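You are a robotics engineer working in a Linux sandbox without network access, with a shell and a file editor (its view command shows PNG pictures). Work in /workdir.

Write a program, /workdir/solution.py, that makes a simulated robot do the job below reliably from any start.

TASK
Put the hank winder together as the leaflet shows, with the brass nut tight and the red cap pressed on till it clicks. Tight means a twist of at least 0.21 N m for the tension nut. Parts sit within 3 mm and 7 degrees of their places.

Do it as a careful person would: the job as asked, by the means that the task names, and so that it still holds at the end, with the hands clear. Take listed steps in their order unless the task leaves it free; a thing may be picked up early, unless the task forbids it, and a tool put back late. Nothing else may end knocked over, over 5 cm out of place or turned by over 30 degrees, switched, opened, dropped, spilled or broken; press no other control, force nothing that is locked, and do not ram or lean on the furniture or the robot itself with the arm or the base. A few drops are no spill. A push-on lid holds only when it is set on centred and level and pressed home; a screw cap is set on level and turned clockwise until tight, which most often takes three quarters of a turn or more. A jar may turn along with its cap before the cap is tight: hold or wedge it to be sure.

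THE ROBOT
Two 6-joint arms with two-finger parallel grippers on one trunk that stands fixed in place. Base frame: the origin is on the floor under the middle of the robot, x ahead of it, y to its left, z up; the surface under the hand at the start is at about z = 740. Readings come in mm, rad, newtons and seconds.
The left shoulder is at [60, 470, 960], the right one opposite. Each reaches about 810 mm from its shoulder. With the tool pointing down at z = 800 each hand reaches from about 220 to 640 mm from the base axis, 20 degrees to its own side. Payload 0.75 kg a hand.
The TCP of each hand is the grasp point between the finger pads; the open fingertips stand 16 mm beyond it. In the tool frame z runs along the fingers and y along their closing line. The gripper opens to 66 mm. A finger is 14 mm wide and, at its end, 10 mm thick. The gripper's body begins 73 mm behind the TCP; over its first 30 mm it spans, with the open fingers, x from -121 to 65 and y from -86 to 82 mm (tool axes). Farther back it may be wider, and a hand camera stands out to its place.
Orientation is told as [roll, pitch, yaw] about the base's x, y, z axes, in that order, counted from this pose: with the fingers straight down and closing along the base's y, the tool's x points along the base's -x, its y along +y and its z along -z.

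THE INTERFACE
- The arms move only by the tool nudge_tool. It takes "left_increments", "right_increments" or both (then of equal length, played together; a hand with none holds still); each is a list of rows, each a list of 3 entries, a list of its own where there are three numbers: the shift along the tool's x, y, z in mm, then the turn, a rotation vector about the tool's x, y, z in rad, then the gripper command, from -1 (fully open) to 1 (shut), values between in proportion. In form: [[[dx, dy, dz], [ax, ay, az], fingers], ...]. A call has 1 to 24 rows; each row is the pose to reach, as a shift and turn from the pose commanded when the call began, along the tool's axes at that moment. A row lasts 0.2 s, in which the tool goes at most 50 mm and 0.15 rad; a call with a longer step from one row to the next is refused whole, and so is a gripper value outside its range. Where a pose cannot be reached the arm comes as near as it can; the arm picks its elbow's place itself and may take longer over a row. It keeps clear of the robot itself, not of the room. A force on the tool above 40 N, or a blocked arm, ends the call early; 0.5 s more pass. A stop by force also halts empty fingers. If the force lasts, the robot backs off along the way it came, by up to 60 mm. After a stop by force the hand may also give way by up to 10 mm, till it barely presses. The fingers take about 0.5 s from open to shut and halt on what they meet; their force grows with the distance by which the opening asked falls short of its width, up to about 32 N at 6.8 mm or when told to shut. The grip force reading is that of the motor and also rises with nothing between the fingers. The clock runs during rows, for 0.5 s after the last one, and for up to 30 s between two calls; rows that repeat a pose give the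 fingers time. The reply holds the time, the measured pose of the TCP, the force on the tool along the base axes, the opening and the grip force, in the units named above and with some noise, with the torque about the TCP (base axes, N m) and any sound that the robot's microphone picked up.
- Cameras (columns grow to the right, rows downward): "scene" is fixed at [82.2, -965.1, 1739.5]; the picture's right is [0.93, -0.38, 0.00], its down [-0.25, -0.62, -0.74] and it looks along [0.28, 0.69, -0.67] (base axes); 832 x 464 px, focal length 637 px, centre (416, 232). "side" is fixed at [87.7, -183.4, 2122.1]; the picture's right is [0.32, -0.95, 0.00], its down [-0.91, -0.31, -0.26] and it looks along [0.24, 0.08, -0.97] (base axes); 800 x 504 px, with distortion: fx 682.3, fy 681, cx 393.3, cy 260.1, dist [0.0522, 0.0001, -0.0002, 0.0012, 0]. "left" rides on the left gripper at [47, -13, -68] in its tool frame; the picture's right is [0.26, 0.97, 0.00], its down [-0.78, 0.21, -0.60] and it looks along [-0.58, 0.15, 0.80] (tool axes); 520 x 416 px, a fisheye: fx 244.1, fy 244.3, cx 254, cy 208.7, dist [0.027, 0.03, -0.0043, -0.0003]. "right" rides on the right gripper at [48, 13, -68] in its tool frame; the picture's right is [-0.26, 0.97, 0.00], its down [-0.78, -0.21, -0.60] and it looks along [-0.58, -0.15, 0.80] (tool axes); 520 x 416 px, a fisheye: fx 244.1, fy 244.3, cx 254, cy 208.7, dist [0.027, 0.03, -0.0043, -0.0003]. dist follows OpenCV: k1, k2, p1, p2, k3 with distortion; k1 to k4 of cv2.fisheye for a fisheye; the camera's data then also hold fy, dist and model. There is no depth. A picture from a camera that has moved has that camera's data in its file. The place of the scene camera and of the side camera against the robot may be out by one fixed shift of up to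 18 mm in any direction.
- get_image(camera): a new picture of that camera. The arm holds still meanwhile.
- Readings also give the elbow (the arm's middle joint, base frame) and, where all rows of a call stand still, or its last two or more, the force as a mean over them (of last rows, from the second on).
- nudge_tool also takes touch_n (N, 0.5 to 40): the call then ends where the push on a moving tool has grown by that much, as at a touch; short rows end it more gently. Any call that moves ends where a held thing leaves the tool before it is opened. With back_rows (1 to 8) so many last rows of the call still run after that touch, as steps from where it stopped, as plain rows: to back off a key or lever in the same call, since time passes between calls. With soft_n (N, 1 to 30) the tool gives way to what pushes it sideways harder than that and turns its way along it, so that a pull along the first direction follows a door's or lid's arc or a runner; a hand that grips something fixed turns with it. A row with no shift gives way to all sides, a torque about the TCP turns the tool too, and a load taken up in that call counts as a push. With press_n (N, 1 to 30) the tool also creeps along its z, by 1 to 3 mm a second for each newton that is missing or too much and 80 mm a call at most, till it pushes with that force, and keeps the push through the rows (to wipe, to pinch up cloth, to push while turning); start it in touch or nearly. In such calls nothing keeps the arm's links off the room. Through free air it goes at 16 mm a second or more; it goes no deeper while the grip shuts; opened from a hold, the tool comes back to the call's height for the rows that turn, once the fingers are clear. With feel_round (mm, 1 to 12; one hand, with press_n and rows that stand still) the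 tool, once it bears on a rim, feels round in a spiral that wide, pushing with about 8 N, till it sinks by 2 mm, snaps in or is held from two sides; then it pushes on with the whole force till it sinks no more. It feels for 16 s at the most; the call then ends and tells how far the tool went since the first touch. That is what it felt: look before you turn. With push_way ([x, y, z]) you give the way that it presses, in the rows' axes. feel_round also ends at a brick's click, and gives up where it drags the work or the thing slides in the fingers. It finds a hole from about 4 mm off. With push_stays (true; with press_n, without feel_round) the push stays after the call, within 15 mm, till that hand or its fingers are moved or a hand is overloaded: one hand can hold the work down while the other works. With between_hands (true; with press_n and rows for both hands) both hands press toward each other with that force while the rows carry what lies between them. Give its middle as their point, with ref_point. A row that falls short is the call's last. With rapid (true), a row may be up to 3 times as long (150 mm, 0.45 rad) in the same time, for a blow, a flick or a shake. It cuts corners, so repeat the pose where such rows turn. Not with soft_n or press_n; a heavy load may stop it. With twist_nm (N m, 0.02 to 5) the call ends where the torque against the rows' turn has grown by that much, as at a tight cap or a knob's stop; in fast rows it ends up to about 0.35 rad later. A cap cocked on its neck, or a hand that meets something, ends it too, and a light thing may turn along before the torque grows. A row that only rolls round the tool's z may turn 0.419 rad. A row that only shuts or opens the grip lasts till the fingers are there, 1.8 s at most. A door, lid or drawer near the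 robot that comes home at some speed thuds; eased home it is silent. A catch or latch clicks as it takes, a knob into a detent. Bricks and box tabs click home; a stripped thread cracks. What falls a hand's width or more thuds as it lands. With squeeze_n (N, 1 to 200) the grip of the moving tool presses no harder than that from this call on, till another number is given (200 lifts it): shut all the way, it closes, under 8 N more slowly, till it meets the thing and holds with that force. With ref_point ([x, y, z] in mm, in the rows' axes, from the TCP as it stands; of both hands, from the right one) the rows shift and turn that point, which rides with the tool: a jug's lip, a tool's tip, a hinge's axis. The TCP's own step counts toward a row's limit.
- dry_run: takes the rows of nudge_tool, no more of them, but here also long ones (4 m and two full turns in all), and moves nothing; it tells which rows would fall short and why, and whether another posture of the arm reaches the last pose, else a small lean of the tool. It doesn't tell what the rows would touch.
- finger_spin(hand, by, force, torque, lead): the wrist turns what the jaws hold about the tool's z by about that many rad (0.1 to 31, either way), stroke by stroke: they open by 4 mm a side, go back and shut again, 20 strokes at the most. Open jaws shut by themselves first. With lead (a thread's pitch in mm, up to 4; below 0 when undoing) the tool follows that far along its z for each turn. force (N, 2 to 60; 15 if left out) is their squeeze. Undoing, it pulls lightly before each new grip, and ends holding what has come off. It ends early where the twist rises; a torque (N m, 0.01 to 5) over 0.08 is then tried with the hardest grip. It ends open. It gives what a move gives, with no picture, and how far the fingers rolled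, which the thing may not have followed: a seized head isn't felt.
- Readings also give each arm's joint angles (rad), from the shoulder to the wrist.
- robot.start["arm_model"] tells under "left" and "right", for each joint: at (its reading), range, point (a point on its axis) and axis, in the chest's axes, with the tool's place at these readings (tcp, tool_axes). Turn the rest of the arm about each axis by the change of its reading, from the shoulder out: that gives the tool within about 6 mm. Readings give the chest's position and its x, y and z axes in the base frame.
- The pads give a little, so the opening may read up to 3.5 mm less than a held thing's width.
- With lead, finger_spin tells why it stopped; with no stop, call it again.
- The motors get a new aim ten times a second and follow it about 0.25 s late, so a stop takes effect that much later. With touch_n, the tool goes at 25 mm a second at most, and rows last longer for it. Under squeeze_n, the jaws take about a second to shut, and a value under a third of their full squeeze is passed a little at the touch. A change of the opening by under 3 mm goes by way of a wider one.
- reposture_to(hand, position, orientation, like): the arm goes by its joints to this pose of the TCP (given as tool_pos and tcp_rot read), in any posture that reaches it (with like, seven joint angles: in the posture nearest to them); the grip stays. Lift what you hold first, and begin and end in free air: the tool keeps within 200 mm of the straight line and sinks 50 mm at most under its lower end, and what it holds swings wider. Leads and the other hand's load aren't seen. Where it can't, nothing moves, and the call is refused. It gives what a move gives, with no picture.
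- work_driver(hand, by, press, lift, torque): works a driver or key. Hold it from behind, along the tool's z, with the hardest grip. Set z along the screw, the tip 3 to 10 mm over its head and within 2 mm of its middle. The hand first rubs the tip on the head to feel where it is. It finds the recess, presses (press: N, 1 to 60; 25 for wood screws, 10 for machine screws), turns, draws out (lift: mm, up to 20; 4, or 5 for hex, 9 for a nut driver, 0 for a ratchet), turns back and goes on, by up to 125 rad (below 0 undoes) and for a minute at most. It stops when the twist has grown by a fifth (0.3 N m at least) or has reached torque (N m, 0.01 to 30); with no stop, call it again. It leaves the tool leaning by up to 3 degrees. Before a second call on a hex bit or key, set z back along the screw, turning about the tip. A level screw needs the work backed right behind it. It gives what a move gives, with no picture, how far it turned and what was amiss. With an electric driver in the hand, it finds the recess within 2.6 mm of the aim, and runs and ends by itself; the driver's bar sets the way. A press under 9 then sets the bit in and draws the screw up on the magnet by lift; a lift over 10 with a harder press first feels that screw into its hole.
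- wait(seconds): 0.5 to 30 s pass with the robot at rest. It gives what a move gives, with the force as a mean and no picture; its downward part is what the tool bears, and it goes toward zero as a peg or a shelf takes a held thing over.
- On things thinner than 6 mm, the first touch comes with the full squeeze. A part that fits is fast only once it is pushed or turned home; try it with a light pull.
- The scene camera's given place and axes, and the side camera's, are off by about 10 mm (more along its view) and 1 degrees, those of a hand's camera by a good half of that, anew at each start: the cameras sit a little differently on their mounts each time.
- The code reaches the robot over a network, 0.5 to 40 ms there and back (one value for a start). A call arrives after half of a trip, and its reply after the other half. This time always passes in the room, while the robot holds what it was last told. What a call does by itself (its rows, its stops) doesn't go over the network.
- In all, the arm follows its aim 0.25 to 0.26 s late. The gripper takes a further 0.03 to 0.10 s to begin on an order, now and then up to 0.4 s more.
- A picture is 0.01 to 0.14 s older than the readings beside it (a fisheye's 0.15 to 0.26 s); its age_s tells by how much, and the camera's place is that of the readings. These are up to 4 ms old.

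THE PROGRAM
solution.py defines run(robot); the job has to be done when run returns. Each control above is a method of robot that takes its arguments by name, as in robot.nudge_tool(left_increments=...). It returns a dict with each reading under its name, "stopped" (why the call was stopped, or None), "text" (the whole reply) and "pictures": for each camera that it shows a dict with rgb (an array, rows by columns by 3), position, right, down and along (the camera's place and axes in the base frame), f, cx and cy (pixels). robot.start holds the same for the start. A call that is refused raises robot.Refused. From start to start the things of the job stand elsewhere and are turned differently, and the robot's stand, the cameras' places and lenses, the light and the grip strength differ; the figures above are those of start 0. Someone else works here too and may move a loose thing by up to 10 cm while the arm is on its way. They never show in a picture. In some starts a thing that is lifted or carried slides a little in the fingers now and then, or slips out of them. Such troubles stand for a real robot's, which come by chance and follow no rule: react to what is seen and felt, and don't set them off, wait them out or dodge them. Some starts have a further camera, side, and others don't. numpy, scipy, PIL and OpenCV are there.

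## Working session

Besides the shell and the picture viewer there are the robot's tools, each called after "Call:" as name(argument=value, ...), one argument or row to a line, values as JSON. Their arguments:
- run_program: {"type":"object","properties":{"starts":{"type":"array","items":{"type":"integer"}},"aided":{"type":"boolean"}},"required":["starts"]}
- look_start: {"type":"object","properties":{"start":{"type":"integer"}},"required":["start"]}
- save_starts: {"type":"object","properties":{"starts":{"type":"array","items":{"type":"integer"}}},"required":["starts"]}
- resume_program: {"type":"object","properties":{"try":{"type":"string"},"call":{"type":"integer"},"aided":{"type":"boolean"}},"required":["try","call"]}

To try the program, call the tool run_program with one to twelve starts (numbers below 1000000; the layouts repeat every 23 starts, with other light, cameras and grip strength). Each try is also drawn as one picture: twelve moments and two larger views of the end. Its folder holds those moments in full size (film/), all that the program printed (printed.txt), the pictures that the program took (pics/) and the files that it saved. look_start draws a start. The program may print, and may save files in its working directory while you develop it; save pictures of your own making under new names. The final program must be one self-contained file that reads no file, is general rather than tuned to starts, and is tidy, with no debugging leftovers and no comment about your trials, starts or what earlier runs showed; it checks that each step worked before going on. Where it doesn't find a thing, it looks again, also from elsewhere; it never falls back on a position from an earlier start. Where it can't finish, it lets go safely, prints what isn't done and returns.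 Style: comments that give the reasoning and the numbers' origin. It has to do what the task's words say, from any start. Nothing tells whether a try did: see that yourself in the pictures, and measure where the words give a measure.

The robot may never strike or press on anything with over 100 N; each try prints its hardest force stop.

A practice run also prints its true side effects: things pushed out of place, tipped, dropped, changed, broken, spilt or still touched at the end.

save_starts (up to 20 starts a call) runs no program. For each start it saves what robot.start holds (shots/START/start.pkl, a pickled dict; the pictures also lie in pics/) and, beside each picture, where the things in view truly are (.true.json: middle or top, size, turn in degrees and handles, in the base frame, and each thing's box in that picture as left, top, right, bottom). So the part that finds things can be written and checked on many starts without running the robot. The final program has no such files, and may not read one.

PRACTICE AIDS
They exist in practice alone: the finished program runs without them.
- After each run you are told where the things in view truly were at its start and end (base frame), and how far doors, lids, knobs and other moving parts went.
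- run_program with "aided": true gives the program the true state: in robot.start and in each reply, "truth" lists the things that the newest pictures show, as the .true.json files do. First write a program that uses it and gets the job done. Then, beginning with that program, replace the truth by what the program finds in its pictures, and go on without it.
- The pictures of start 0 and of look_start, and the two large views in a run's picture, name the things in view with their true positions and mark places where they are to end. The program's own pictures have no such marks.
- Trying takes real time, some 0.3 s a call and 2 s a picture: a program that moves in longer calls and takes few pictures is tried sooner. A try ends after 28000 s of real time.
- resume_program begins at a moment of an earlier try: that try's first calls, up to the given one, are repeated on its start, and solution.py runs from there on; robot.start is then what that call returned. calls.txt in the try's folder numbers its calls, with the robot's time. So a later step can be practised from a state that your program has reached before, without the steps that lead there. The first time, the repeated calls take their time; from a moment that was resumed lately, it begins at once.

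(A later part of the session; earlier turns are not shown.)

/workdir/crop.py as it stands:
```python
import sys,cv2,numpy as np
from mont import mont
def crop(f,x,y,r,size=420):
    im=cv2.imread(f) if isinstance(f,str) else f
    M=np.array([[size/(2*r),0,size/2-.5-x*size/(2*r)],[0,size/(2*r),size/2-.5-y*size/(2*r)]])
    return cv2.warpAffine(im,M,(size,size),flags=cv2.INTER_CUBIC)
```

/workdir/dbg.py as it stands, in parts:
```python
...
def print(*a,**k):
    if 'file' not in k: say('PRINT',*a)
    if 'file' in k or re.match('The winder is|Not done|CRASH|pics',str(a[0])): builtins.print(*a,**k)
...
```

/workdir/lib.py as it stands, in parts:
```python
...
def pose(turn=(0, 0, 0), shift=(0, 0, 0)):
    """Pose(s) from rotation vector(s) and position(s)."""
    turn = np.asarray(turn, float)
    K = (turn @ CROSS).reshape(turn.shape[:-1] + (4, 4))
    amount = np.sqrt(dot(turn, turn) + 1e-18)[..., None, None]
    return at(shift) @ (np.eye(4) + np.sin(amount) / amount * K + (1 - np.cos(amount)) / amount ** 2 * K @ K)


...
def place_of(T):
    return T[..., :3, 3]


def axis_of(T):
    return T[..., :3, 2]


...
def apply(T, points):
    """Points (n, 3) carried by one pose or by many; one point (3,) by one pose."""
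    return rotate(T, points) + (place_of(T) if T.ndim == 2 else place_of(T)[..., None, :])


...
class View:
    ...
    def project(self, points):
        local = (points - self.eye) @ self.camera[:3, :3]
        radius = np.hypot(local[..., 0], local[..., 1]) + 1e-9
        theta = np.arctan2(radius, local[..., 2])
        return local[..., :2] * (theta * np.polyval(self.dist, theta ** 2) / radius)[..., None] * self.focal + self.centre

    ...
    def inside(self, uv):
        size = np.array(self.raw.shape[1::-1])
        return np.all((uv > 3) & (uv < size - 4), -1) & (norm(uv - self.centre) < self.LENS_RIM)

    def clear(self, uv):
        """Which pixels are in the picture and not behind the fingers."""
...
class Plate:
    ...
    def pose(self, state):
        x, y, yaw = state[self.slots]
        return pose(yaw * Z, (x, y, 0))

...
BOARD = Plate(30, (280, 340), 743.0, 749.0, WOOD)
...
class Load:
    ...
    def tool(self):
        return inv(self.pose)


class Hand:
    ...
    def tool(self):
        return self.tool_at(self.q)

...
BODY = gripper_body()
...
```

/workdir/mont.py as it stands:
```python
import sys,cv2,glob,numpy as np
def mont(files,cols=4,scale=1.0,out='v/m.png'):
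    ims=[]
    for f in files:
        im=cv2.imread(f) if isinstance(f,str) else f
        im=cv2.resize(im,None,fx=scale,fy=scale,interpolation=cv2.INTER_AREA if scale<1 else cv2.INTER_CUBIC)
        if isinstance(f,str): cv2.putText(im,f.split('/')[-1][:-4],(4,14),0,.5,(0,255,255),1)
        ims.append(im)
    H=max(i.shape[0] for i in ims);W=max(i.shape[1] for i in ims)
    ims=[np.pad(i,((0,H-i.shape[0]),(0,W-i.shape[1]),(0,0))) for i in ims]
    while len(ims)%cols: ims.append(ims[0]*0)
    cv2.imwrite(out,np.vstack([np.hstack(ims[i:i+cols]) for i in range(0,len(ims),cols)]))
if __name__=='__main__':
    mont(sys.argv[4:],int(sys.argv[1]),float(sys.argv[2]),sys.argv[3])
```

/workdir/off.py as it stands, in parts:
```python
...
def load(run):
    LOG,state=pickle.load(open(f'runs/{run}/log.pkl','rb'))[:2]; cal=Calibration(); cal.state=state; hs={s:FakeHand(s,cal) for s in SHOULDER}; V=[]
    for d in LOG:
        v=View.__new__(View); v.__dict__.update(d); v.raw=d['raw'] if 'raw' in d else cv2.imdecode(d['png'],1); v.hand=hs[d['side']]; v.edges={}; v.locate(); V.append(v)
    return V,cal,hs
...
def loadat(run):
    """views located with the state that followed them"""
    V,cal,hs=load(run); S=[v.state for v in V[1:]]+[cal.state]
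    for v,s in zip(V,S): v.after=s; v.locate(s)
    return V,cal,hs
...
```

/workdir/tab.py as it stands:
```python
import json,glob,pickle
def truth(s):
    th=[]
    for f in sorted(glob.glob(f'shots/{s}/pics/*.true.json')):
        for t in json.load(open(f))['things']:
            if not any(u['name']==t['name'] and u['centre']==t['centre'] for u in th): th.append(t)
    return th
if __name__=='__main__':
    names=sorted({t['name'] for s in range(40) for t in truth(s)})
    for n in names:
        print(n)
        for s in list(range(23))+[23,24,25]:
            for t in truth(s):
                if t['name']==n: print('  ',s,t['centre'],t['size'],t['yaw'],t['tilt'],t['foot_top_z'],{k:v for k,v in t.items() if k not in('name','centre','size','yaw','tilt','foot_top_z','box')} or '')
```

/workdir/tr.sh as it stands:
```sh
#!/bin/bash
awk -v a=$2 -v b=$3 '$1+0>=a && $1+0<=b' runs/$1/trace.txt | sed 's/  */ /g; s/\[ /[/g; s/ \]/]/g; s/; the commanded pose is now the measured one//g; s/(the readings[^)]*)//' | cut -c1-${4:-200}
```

View /workdir/v/m.png

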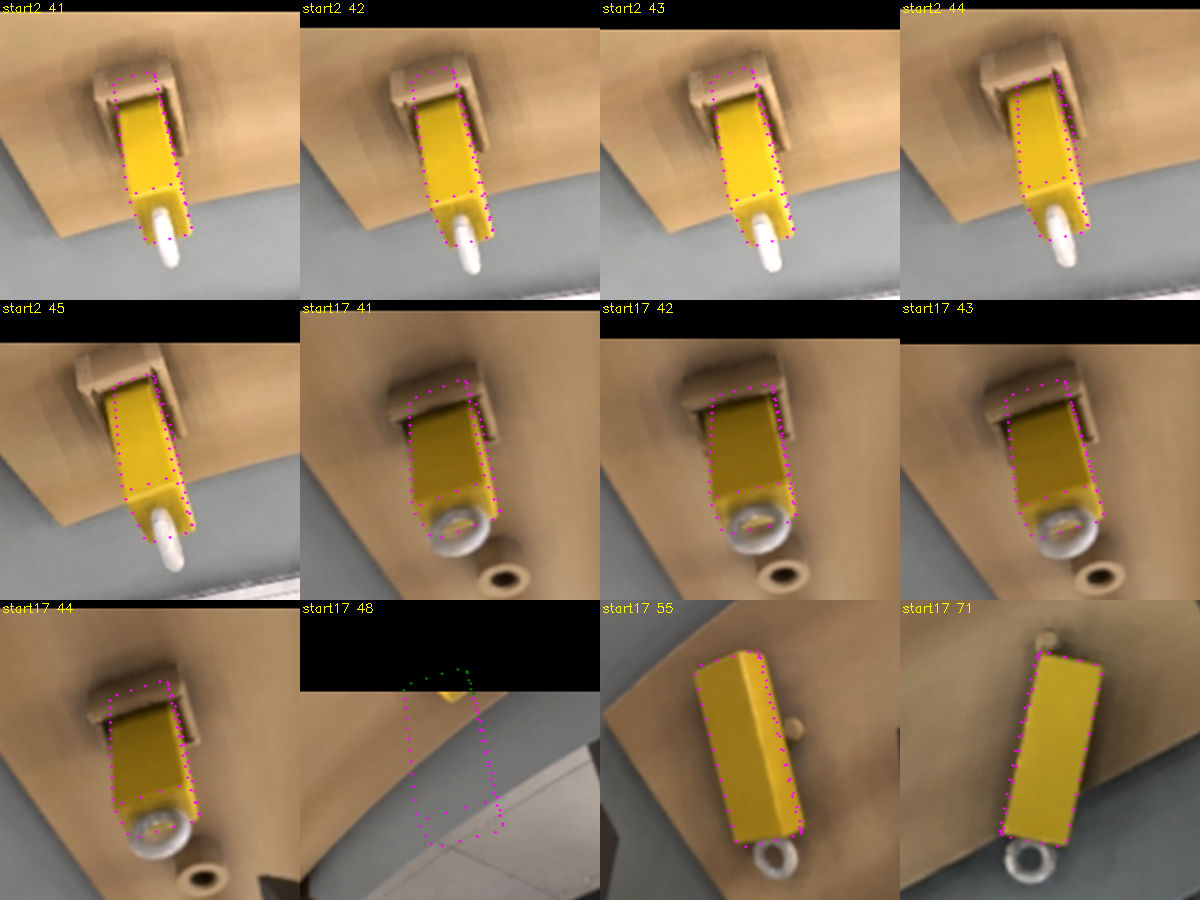

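```bash
cd /workdir && ./tr.sh 015_start17 58 63 170; ./tr.sh 015_start17 497 531 170;  ./tr.sh 015_start17 560 572 170; python - <<'E'
from off import *
V,cal,hs=loadat('015_start17')
for n in (68,69,70,71,74,77):
    v=V[n]; print(n,v.side,v.call,place_of(v.tool),axis_of(v.tool),v.tool[:3,1]); T=V[n+1].parts[4][0]; print('   ',None if T is None else T[:3].round(2).tolist())
print(BOARD.pose(cal.state)[:3])
mont([V[n].raw[...,::-1] for n in (68,69,70,71,74,77)],3,.8)
E
```

```text
59 188.0 l 24 [302.8 369.2 961.3] F [8.7 -3.2 -2.] w 66.4 q [0.21 -0.21 2.16 0.25 1.28 1.19] 
60 192.4 l 19 [280.4 469.3 1030.5] F [1.2 -1.6 -8.4] w 66.4 q [0.01 -0.45 2.1 -0.01 1.5 0.03] 
61 197.8 r 24 [511.7 -43.3 842.2] F [-11.4 -10.2 2.7] w 65.9 q [0.74 0.99 0.7 0.04 1.25 -0.63] 
62 199.9 r 6 [513.9 -36.7 791.4] F [6.6 6.1 5.1] w 65.9 q [0.74 1.04 0.78 0.06 1.08 -0.66] 
497 1041.6 r 2 [281. 54. 764.7] F [1.8 3.2 8.1] w 17.1 q [1.07 0.93 1.1 0.33 1.02 -1.49] 
498 1042.8 r 3 [278.5 51.5 760.2] F [-4.8 -10.8 2.3] w 32.4 q [1.08 0.94 1.1 0.33 1.03 -1.49] 
499 1044.9 r 8 [279.8 54.6 806.] F [-3.8 -5.5 -8.3] w 32.4 q [1.08 0.87 1.08 0.31 1.1 -1.45] 
500 1046.2 r 3 [280.6 54.1 807.2] F [-2.3 -4.1 -8.] w 66.2 q [1.08 0.87 1.08 0.3 1.11 -1.45] 
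502 1053.0 r 24 [295. -361.2 990.9] F [12.1 5.7 2.] w 66.2 q [0.45 -0.34 2.15 -0.02 1.27 -0.09] 
503 1054.9 r 7 [279.1 -482.5 1027.9] F [1.8 1. -9.6] w 66.2 q [0.04 -0.47 2.13 -0.11 1.46 0.05] 
504 1060.3 l 24 [310.1 299. 926.6] F [-6.5 7.4 0.] w 65.7 q [0.85 -0.17 2.29 -0.49 0.93 -0.84] 
505 1065.7 l 24 [283.4 51.9 825.4] F [-0.2 -2.5 5.1] w 65.7 q [1.22 0.42 1.96 -0.89 0.43 -1.89] 
506 1066.6 l 6 [287.8 52.8 818.4] F [-5.6 9.4 5.7] w 65.7 q [1.21 0.44 1.96 -0.92 0.43 -1.84] left hand out of reach, approached as far as the arm can: row 2 (row 2: the 
508 1073.6 l 24 [313.8 273.3 922.6] F [7.5 -10.4 -3.2] w 65.7 q [0.91 -0.13 2.27 -0.54 0.86 -0.93] 
509 1079.0 l 24 [280. 464.5 1023.7] F [-7.2 -0.5 -6.6] w 65.7 q [0.05 -0.44 2.12 -0.03 1.48 0.] 
510 1080.1 l 3 [279. 470.1 1029.] F [-8. -1.1 -7.4] w 65.7 q [0.02 -0.44 2.11 -0.02 1.5 0.04] 
511 1085.6 r 24 [291.7 -64.5 868.8] F [-11.7 -14.3 0.7] w 66.2 q [0.87 0.49 1.59 0.5 1.09 -1.33] 
512 1088.9 r 13 [283. 41.4 788.3] F [-3.6 -6.4 4.3] w 66.2 q [0.96 0.96 1.06 0.64 1.22 -1.79] 
514 1096.2 r 24 [304.9 -277.8 955.1] F [13. 8.8 -1.1] w 66.2 q [0.56 -0.12 2.08 0.18 1.14 -0.44] 
515 1099.1 r 12 [278.6 -483.5 1028.3] F [1.3 0.1 -10.] w 66.2 q [0.04 -0.47 2.14 -0.11 1.46 0.04] 
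516 1104.5 l 24 [311.4 291.1 926.9] F [-6.7 7.8 0.] w 65.7 q [0.87 -0.15 2.28 -0.51 0.92 -0.85] 
517 1109.9 l 24 [286.6 50.9 821.1] F [1. -1.9 5.3] w 65.7 q [1.22 0.44 1.95 -0.91 0.45 -1.85] 
518 1110.6 l 5 [286.5 51. 820.8] F [0. -1.1 5.9] w 65.7 q [1.22 0.44 1.95 -0.91 0.45 -1.85] left hand out of reach, approached as far as the arm can: row 1 (row 1: the ar
520 1112.9 l 17 [284.9 49.3 818.] F [-2.6 8.7 5.9] w 31.5 q [1.22 0.44 1.95 -0.93 0.44 -1.84] left hand out of reach, approached as far as the arm can: row 3 (row 3: the 
521 1114.2 l 10 [284.9 48.9 818.1] F [-2.8 7.6 6.] w 31.5 q [1.22 0.45 1.95 -0.93 0.44 -1.84] left hand out of reach, approached as far as the arm can: row 4 (row 4: the 
522 1115.4 l 9 [284.8 48.7 818.5] F [-2.7 6.9 5.3] w 31.5 q [1.22 0.45 1.95 -0.93 0.44 -1.84] left hand out of reach, approached as far as the arm can: row 3 (row 3: the 
523 1116.5 l 9 [284.8 48.5 818.5] F [-1.3 6.5 5.7] w 31.5 q [1.22 0.45 1.95 -0.93 0.44 -1.84] left hand out of reach, approached as far as the arm can: row 3 (row 3: the 
524 1117.7 l 9 [284.8 48.3 818.5] F [-2.5 5.7 4.8] w 31.5 q [1.22 0.45 1.95 -0.93 0.44 -1.84] left hand out of reach, approached as far as the arm can: row 3 (row 3: the 
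525 1119.0 l 10 [284.7 48.2 818.5] F [-2.1 5.1 5.6] w 31.5 q [1.22 0.45 1.95 -0.93 0.44 -1.84] left hand out of reach, approached as far as the arm can: row 4 (row 4: the
526 1120.2 l 10 [284.8 47.8 818.4] F [-1.9 6. 6.4] w 31.5 q [1.22 0.45 1.95 -0.93 0.44 -1.84] left hand out of reach, approached as far as the arm can: row 3 (row 3: the 
527 1121.7 l 15 [284.7 47.7 818.4] F [-1.5 8.7 3.3] w 31.5 q [1.22 0.45 1.95 -0.93 0.44 -1.84] left hand out of reach, approached as far as the arm can: row 4 (row 4: the
528 1122.7 l 2 [283.7 47.7 818.5] F [3.8 -12.5 -6.8] w 31.5 q [1.23 0.44 1.95 -0.93 0.43 -1.84] 
529 1123.7 l 2 [282.7 46.1 819.6] F [3.4 -10.3 -0.3] w 31.5 q [1.23 0.44 1.96 -0.95 0.41 -1.82] 
530 1127.0 l 14 [281.9 45.8 858.2] F [2.3 -2.1 -9.1] w 31.5 q [1.2 0.34 1.96 -0.74 0.42 -2.05] 
531 1133.4 l 24 [309.2 338.9 949.] F [7.1 -5.9 -3.1] w 31.5 q [0.71 -0.28 2.29 -0.38 1. -0.73] 
560 1198.9 l 23 [287.1 48.9 819.5] F [-1.4 7.1 3.9] w 31.5 q [1.22 0.44 1.95 -0.95 0.44 -1.81] left hand out of reach, approached as far as the arm can: row 3 (row 3: the
561 1204.2 l 24 [280.3 57.3 809.2] F [-5. 10.2 2.3] w 31.5 q [1.19 0.45 1.93 -0.63 0.46 -2.11] 
562 1205.6 l 4 [279.5 56.7 806.9] F [-4.6 10.1 3.8] w 31.5 q [1.19 0.46 1.92 -0.59 0.46 -2.16] 
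563 1206.9 l 8 [278. 59.7 801.6] F [0.1 -3.1 5.6] w 31.5 q [1.19 0.46 1.93 -0.59 0.44 -2.14] left hand out of reach, approached as far as the arm can: row 4 (row 4: the a
564 1208.3 l 9 [280.3 55.5 800.5] F [-4.5 9.4 3.9] w 31.5 q [1.19 0.47 1.92 -0.6 0.44 -2.14] left hand out of reach, approached as far as the arm can: row 4 (row 4: the a
565 1209.2 l 9 [280.4 55.2 800.6] F [-4.6 9.5 5.3] w 31.5 q [1.19 0.47 1.92 -0.6 0.44 -2.14] left hand out of reach, approached as far as the arm can: row 2 (row 2: the a
566 1210.4 l 9 [280.5 55. 800.7] F [-3.8 7.4 4.] w 31.5 q [1.19 0.47 1.91 -0.6 0.44 -2.14] left hand out of reach, approached as far as the arm can: row 3 (row 3: the arm
567 1211.5 l 9 [280.4 54.8 800.7] F [-2.8 4.5 4.8] w 31.5 q [1.19 0.47 1.91 -0.6 0.44 -2.14] left hand out of reach, approached as far as the arm can: row 3 (row 3: the a
568 1212.9 l 13 [280.4 54.6 800.7] F [-1.4 4.3 4.7] w 31.5 q [1.19 0.48 1.91 -0.6 0.44 -2.14] left hand out of reach, approached as far as the arm can: row 4 (row 4: the 
569 1213.8 l 2 [279.2 60.4 798.9] F [-0.3 4.8 -6.] w 31.5 q [1.19 0.48 1.91 -0.57 0.48 -2.17] 
570 1214.8 l 2 [278.4 58.3 799.6] F [-1.8 2.6 -1.1] w 31.5 q [1.19 0.47 1.91 -0.56 0.47 -2.18] 
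571 1217.3 l 10 [280.6 52.4 841.] F [1.2 -1.4 -8.5] w 31.5 q [1.19 0.39 1.87 -0.46 0.56 -2.29] 
572 1220.5 l 8 [280.2 56.5 803.] F [1.9 -2.3 4.8] w 31.5 q [1.19 0.47 1.92 -0.59 0.45 -2.14] 
68 right 501 [286.73  51.92 815.65] [-0.27  0.26 -0.93] [-0.71 -0.71  0.  ]
    [[-0.65, -0.07, -0.76, 313.62], [-0.76, -0.02, 0.65, 27.42], [-0.06, 1.0, -0.04, 756.76]]
69 left 507 [284.37  52.28 818.24] [ 0.45 -0.3  -0.84] [-0.64 -0.76 -0.07]
    [[-0.63, -0.04, -0.78, 313.39], [-0.78, 0.07, 0.63, 26.36], [0.03, 1.0, -0.07, 759.39]]
70 right 513 [293.81  42.45 803.38] [-0.52  0.39 -0.76] [-0.63 -0.78  0.04]
    [[-0.64, -0.08, -0.76, 313.66], [-0.76, -0.03, 0.65, 26.72], [-0.07, 1.0, -0.04, 757.67]]
71 left 519 [283.08  50.51 820.57] [ 0.46 -0.29 -0.84] [-0.64 -0.76 -0.08]
    [[-0.63, -0.11, -0.77, 313.71], [-0.77, -0.07, 0.64, 26.7], [-0.13, 0.99, -0.04, 757.96]]
74 left 543 [282.42  50.3  810.36] [ 0.4  -0.29 -0.87] [-0.64 -0.77 -0.04]
    [[-0.65, 0.0, -0.76, 313.31], [-0.76, -0.13, 0.64, 26.68], [-0.1, 0.99, 0.09, 755.84]]
77 left 559 [283.57  48.88 819.05] [ 0.46 -0.3  -0.83] [-0.64 -0.77 -0.08]
    [[-0.64, 0.03, -0.77, 313.44], [-0.77, -0.07, 0.64, 26.17], [-0.03, 1.0, 0.07, 754.02]]
[[  1.     0.01   0.   418.74]
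 [ -0.01   1.     0.   147.71]
 [  0.     0.     1.     0.  ]]
```

View /workdir/v/m.png

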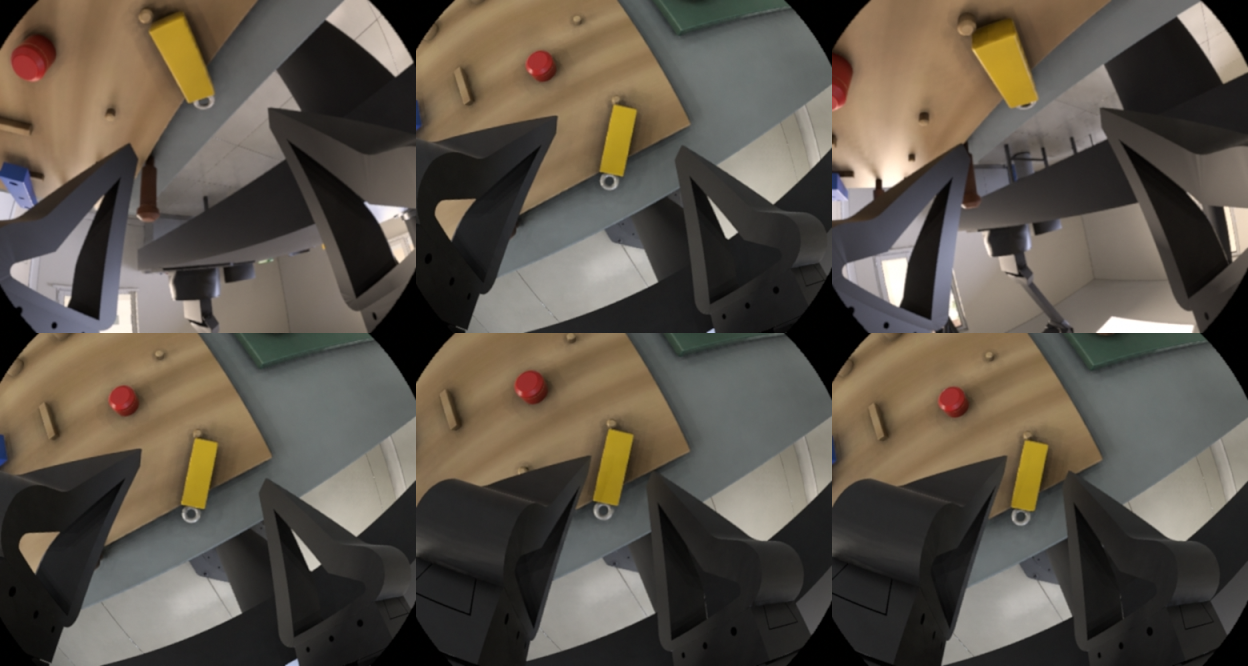

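```bash
cd /workdir && grep -h "out of reach" runs/*/trace.txt | sed 's/.*\] \(left\|right\)/\1/' | cut -c1-330 | sed 's/[0-9]\+/N/g' | sort | uniq -c | sort -rn | head; grep -c "out of reach" runs/*/trace.txt | grep -v ':0'; python - <<'E'
import pickle
s=pickle.load(open('shots/0/start.pkl','rb'))
print([k for k in s.keys()])
print(s['arm_model'].keys()); print(s['arm_model']['left'])
E
```

```text
     38 left hand out of reach, approached as far as the arm can: row N (row N: the arm would meet the robot's body; short by N.N mm and N.N rad)
      1 right hand out of reach, approached as far as the arm can: row N (row N: the arm would meet the robot's body; short by N.N mm and N.N rad)
runs/015_start17/trace.txt:39
['stopped', 'text', 'time', 'left_tool_pos', 'left_tcp_rot', 'left_ft_force', 'left_torque', 'left_width', 'left_gripper_force', 'left_joint angles', 'left_elbow', 'right_tool_pos', 'right_tcp_rot', 'right_ft_force', 'right_torque', 'right_width', 'right_gripper_force', 'right_joint angles', 'right_elbow', 'chest position', 'chest axes', 'pictures', 'arm_model']
dict_keys(['left', 'right'])
{'at': [0.72658, 0.20892, 0.0, 1.47952, -0.0007, 1.46538, 0.72518], 'range': [[-3.05433, 3.05433], [-1.81514, 1.22173], [0.0, 0.0], [0.03491, 3.10669], [-3.05433, 3.05433], [-1.8326, 2.19911], [-3.05433, 3.05433]], 'point': [[60.0, 470.0, -48.0], [60.0, 470.0, 0.0], [60.0, 470.0, 0.0], [150.0, 390.0, 281.1], [298.5, 258.0, 257.7], [372.7, 192.1, 245.9], [371.8, 193.0, 141.2]], 'axis': [[0.0, 0.0, -1.0], [0.6643, 0.7475, 0.0], [0.0, 0.0, 0.0], [0.6643, 0.7475, 0.0], [-0.7423, 0.6597, 0.1174], [0.6644, 0.7474, 0.0008], [0.0086, -0.0087, 0.9999]], 'slides': [False, False, False, False, False, False, False], 'tcp': [371.1, 193.8, 46.2], 'tool_axes': [[-1.0, 0.0006, 0.0079],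 [0.0006, 1.0, 0.0087], [-0.0078, 0.0087, -0.9999]]}
```

View /workdir/runs/015_start17/film.png

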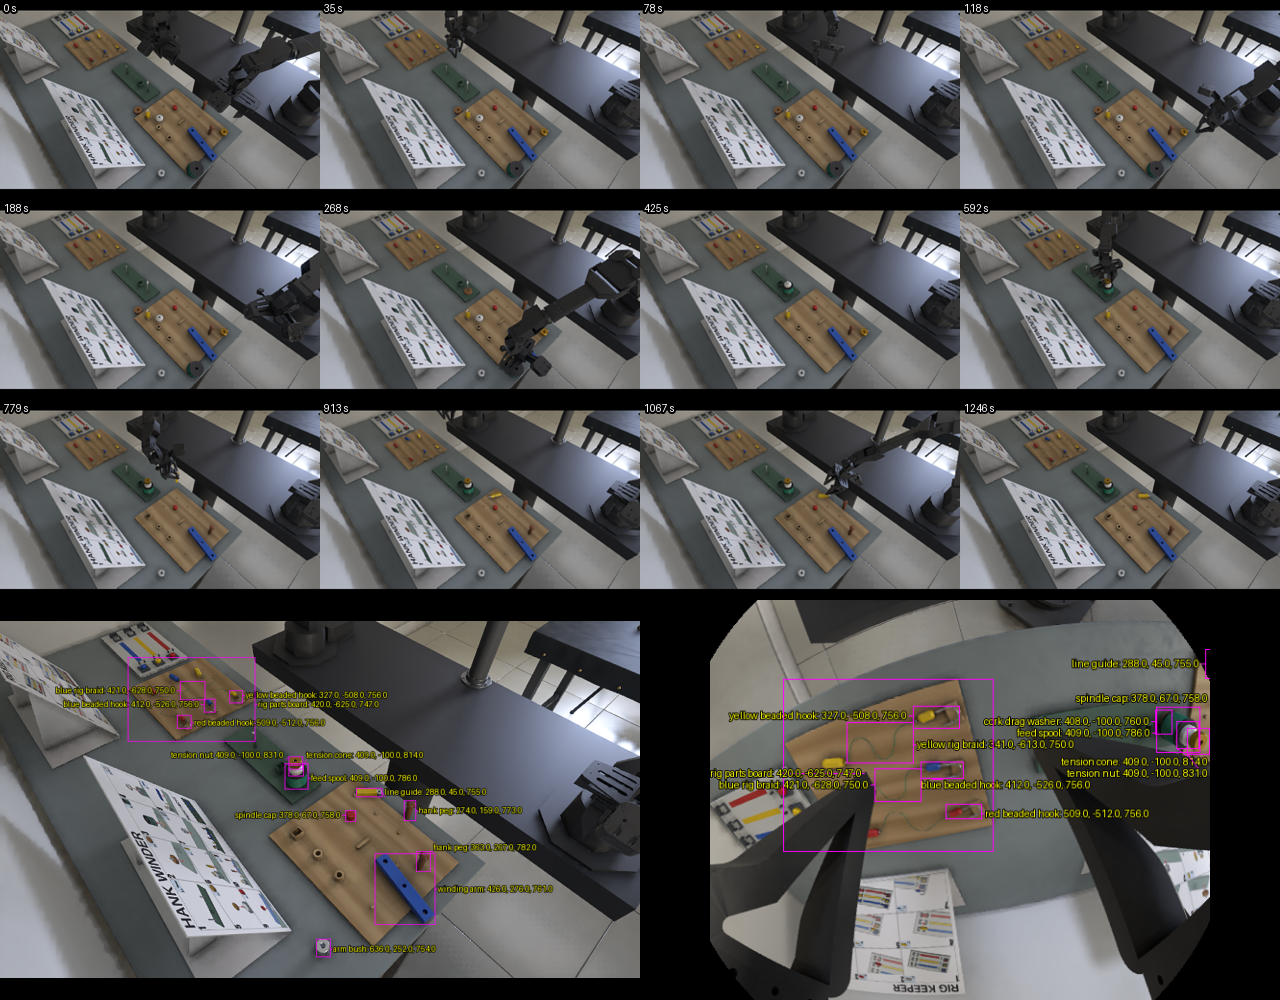

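```bash
cd /workdir && python - <<'E'
from off import *
V,cal,hs=loadat('015_start17')
# views that see the deck
P=np.array([[180,y,833.] for y in range(-300,301,50)])
sc=[(v.clear(v.project(P)).sum(),n) for n,v in enumerate(V)]
best=[n for s,n in sorted(sc)[::-1] if n<20][:4]+[68,70]
ims=[]
for n in best:
    v=V[n]; im=(255*(v.raw[...,::-1]/255.)**.6).astype(np.uint8).copy()
    for x,z,c in((160,833,(0,0,255)),(180,833,(0,255,0)),(200,833,(255,0,0)),(180,790,(0,255,255))):
        U=v.project(np.array([[x,y,z] for y in range(-600,601,10)],float))
        for u in U[v.inside(U)]: cv2.circle(im,tuple(map(int,u)),1,c,-1)
    cv2.putText(im,'%d %s'%(n,v.eye.round()),(4,14),0,.5,(0,255,255)); ims.append(im)
mont(ims,3,.85)
for n in (69,74,77):
    B=apply(V[n].tool,BODY); B=B[B[:,0]<215]; print(n,[(z,B[(B[:,2]>z)&(B[:,2]<z+20)][:,0].min().round()) for z in range(800,960,20) if ((B[:,2]>z)&(B[:,2]<z+20)).any()])
E
grep "out of reach" runs/015_start17/trace.txt | grep ' r ' | cut -c1-300
```

```text
69 [(820, np.float64(141.0)), (840, np.float64(132.0)), (860, np.float64(123.0)), (880, np.float64(136.0)), (900, np.float64(163.0)), (920, np.float64(149.0)), (940, np.float64(139.0))]
74 [(820, np.float64(140.0)), (840, np.float64(132.0)), (860, np.float64(124.0)), (880, np.float64(138.0)), (900, np.float64(166.0)), (920, np.float64(154.0)), (940, np.float64(146.0))]
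77 [(820, np.float64(140.0)), (840, np.float64(126.0)), (860, np.float64(121.0)), (880, np.float64(141.0)), (900, np.float64(156.0)), (920, np.float64(146.0)), (940, np.float64(136.0))]
534 1146.3 r 12  [275.3  62.2 829.1] F [0.8 8.9 5.3] w 66.2 q [ 1.4   1.06  0.74 -0.67  1.5  -0.94] right hand out of reach, approached as far as the arm can: row 10 (row 10: the arm would meet the robot's body; short by 12.0 mm and 0.0 rad)
```

View /workdir/v/m.png

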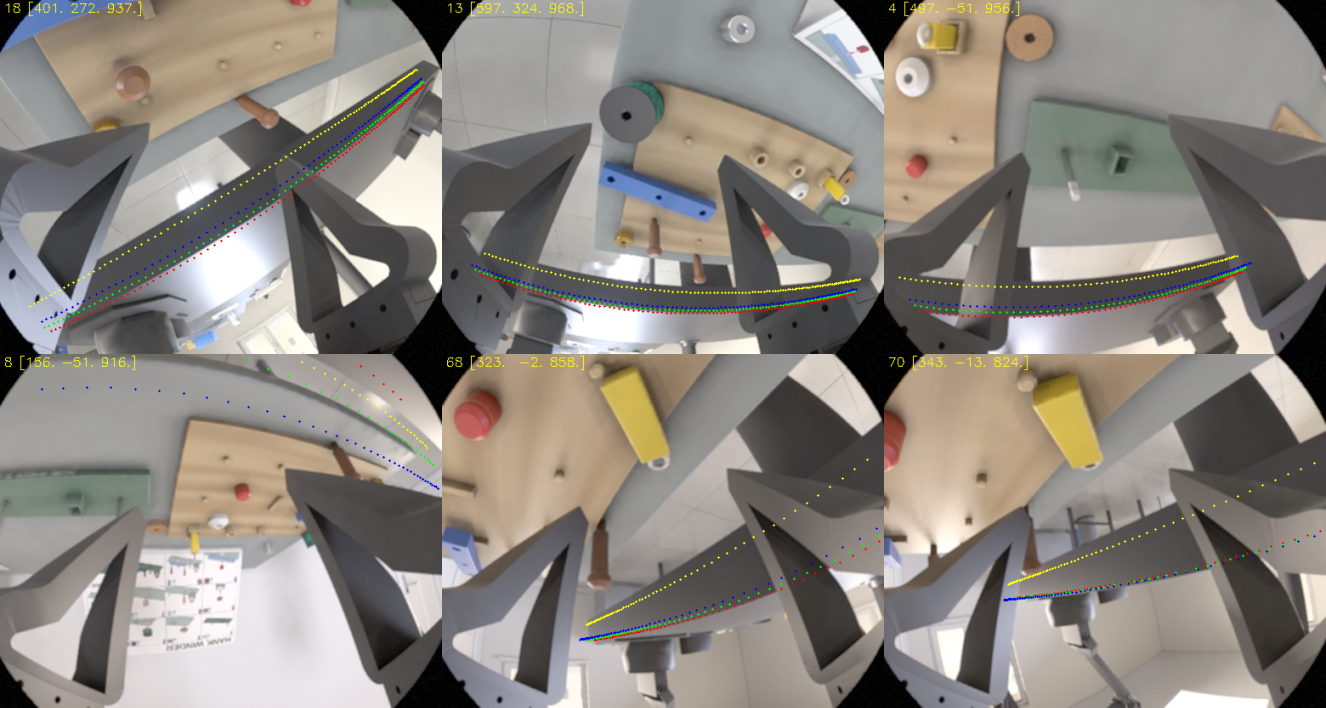

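```bash
cd /workdir && for s in 1 14 4; do echo "== $s"; tail -n 4 runs/009_start$s/printed.txt | cut -c1-200; ls runs/009_start$s; done; ls -la --time-style=full-iso runs/015_start*/say.txt runs/015_start*/film.png; cat runs/015_start2/calls.txt | head -5
```

```text
== 1
           ~~~~~~~~~~~~^^
Refused: -1.003030303030303 is not a number from -1 to 1
film
film.png
log.pkl
pics
printed.txt
solution.py
== 14
           ~~~~~~~~~~~~^^
Refused: -1.0121212121212122 is not a number from -1 to 1
film
film.png
log.pkl
pics
printed.txt
solution.py
== 4
           ~~~~~~~~~~~~^^
Refused: -1.003030303030303 is not a number from -1 to 1
calls.txt
film
film.png
log.pkl
pics
printed.txt
solution.py
-rw-r--r-- 1 agent agent 1223752 1970-01-01 00:00:00.000000000 +0000 runs/015_start10/film.png
-rw-r--r-- 1 agent agent   22556 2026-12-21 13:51:40.761671583 +0000 runs/015_start10/say.txt
-rw-r--r-- 1 agent agent 1474149 1970-01-01 00:00:00.000000000 +0000 runs/015_start17/film.png
-rw-r--r-- 1 agent agent    6692 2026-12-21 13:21:27.389609086 +0000 runs/015_start17/say.txt
-rw-r--r-- 1 agent agent 1300125 1970-01-01 00:00:00.000000000 +0000 runs/015_start2/film.png
-rw-r--r-- 1 agent agent    9457 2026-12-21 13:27:00.145620555 +0000 runs/015_start2/say.txt
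1 4.2 s nudge_tool
2 6.0 s nudge_tool
3 6.0 s get_image
4 11.2 s nudge_tool
5 14.8 s nudge_tool
```

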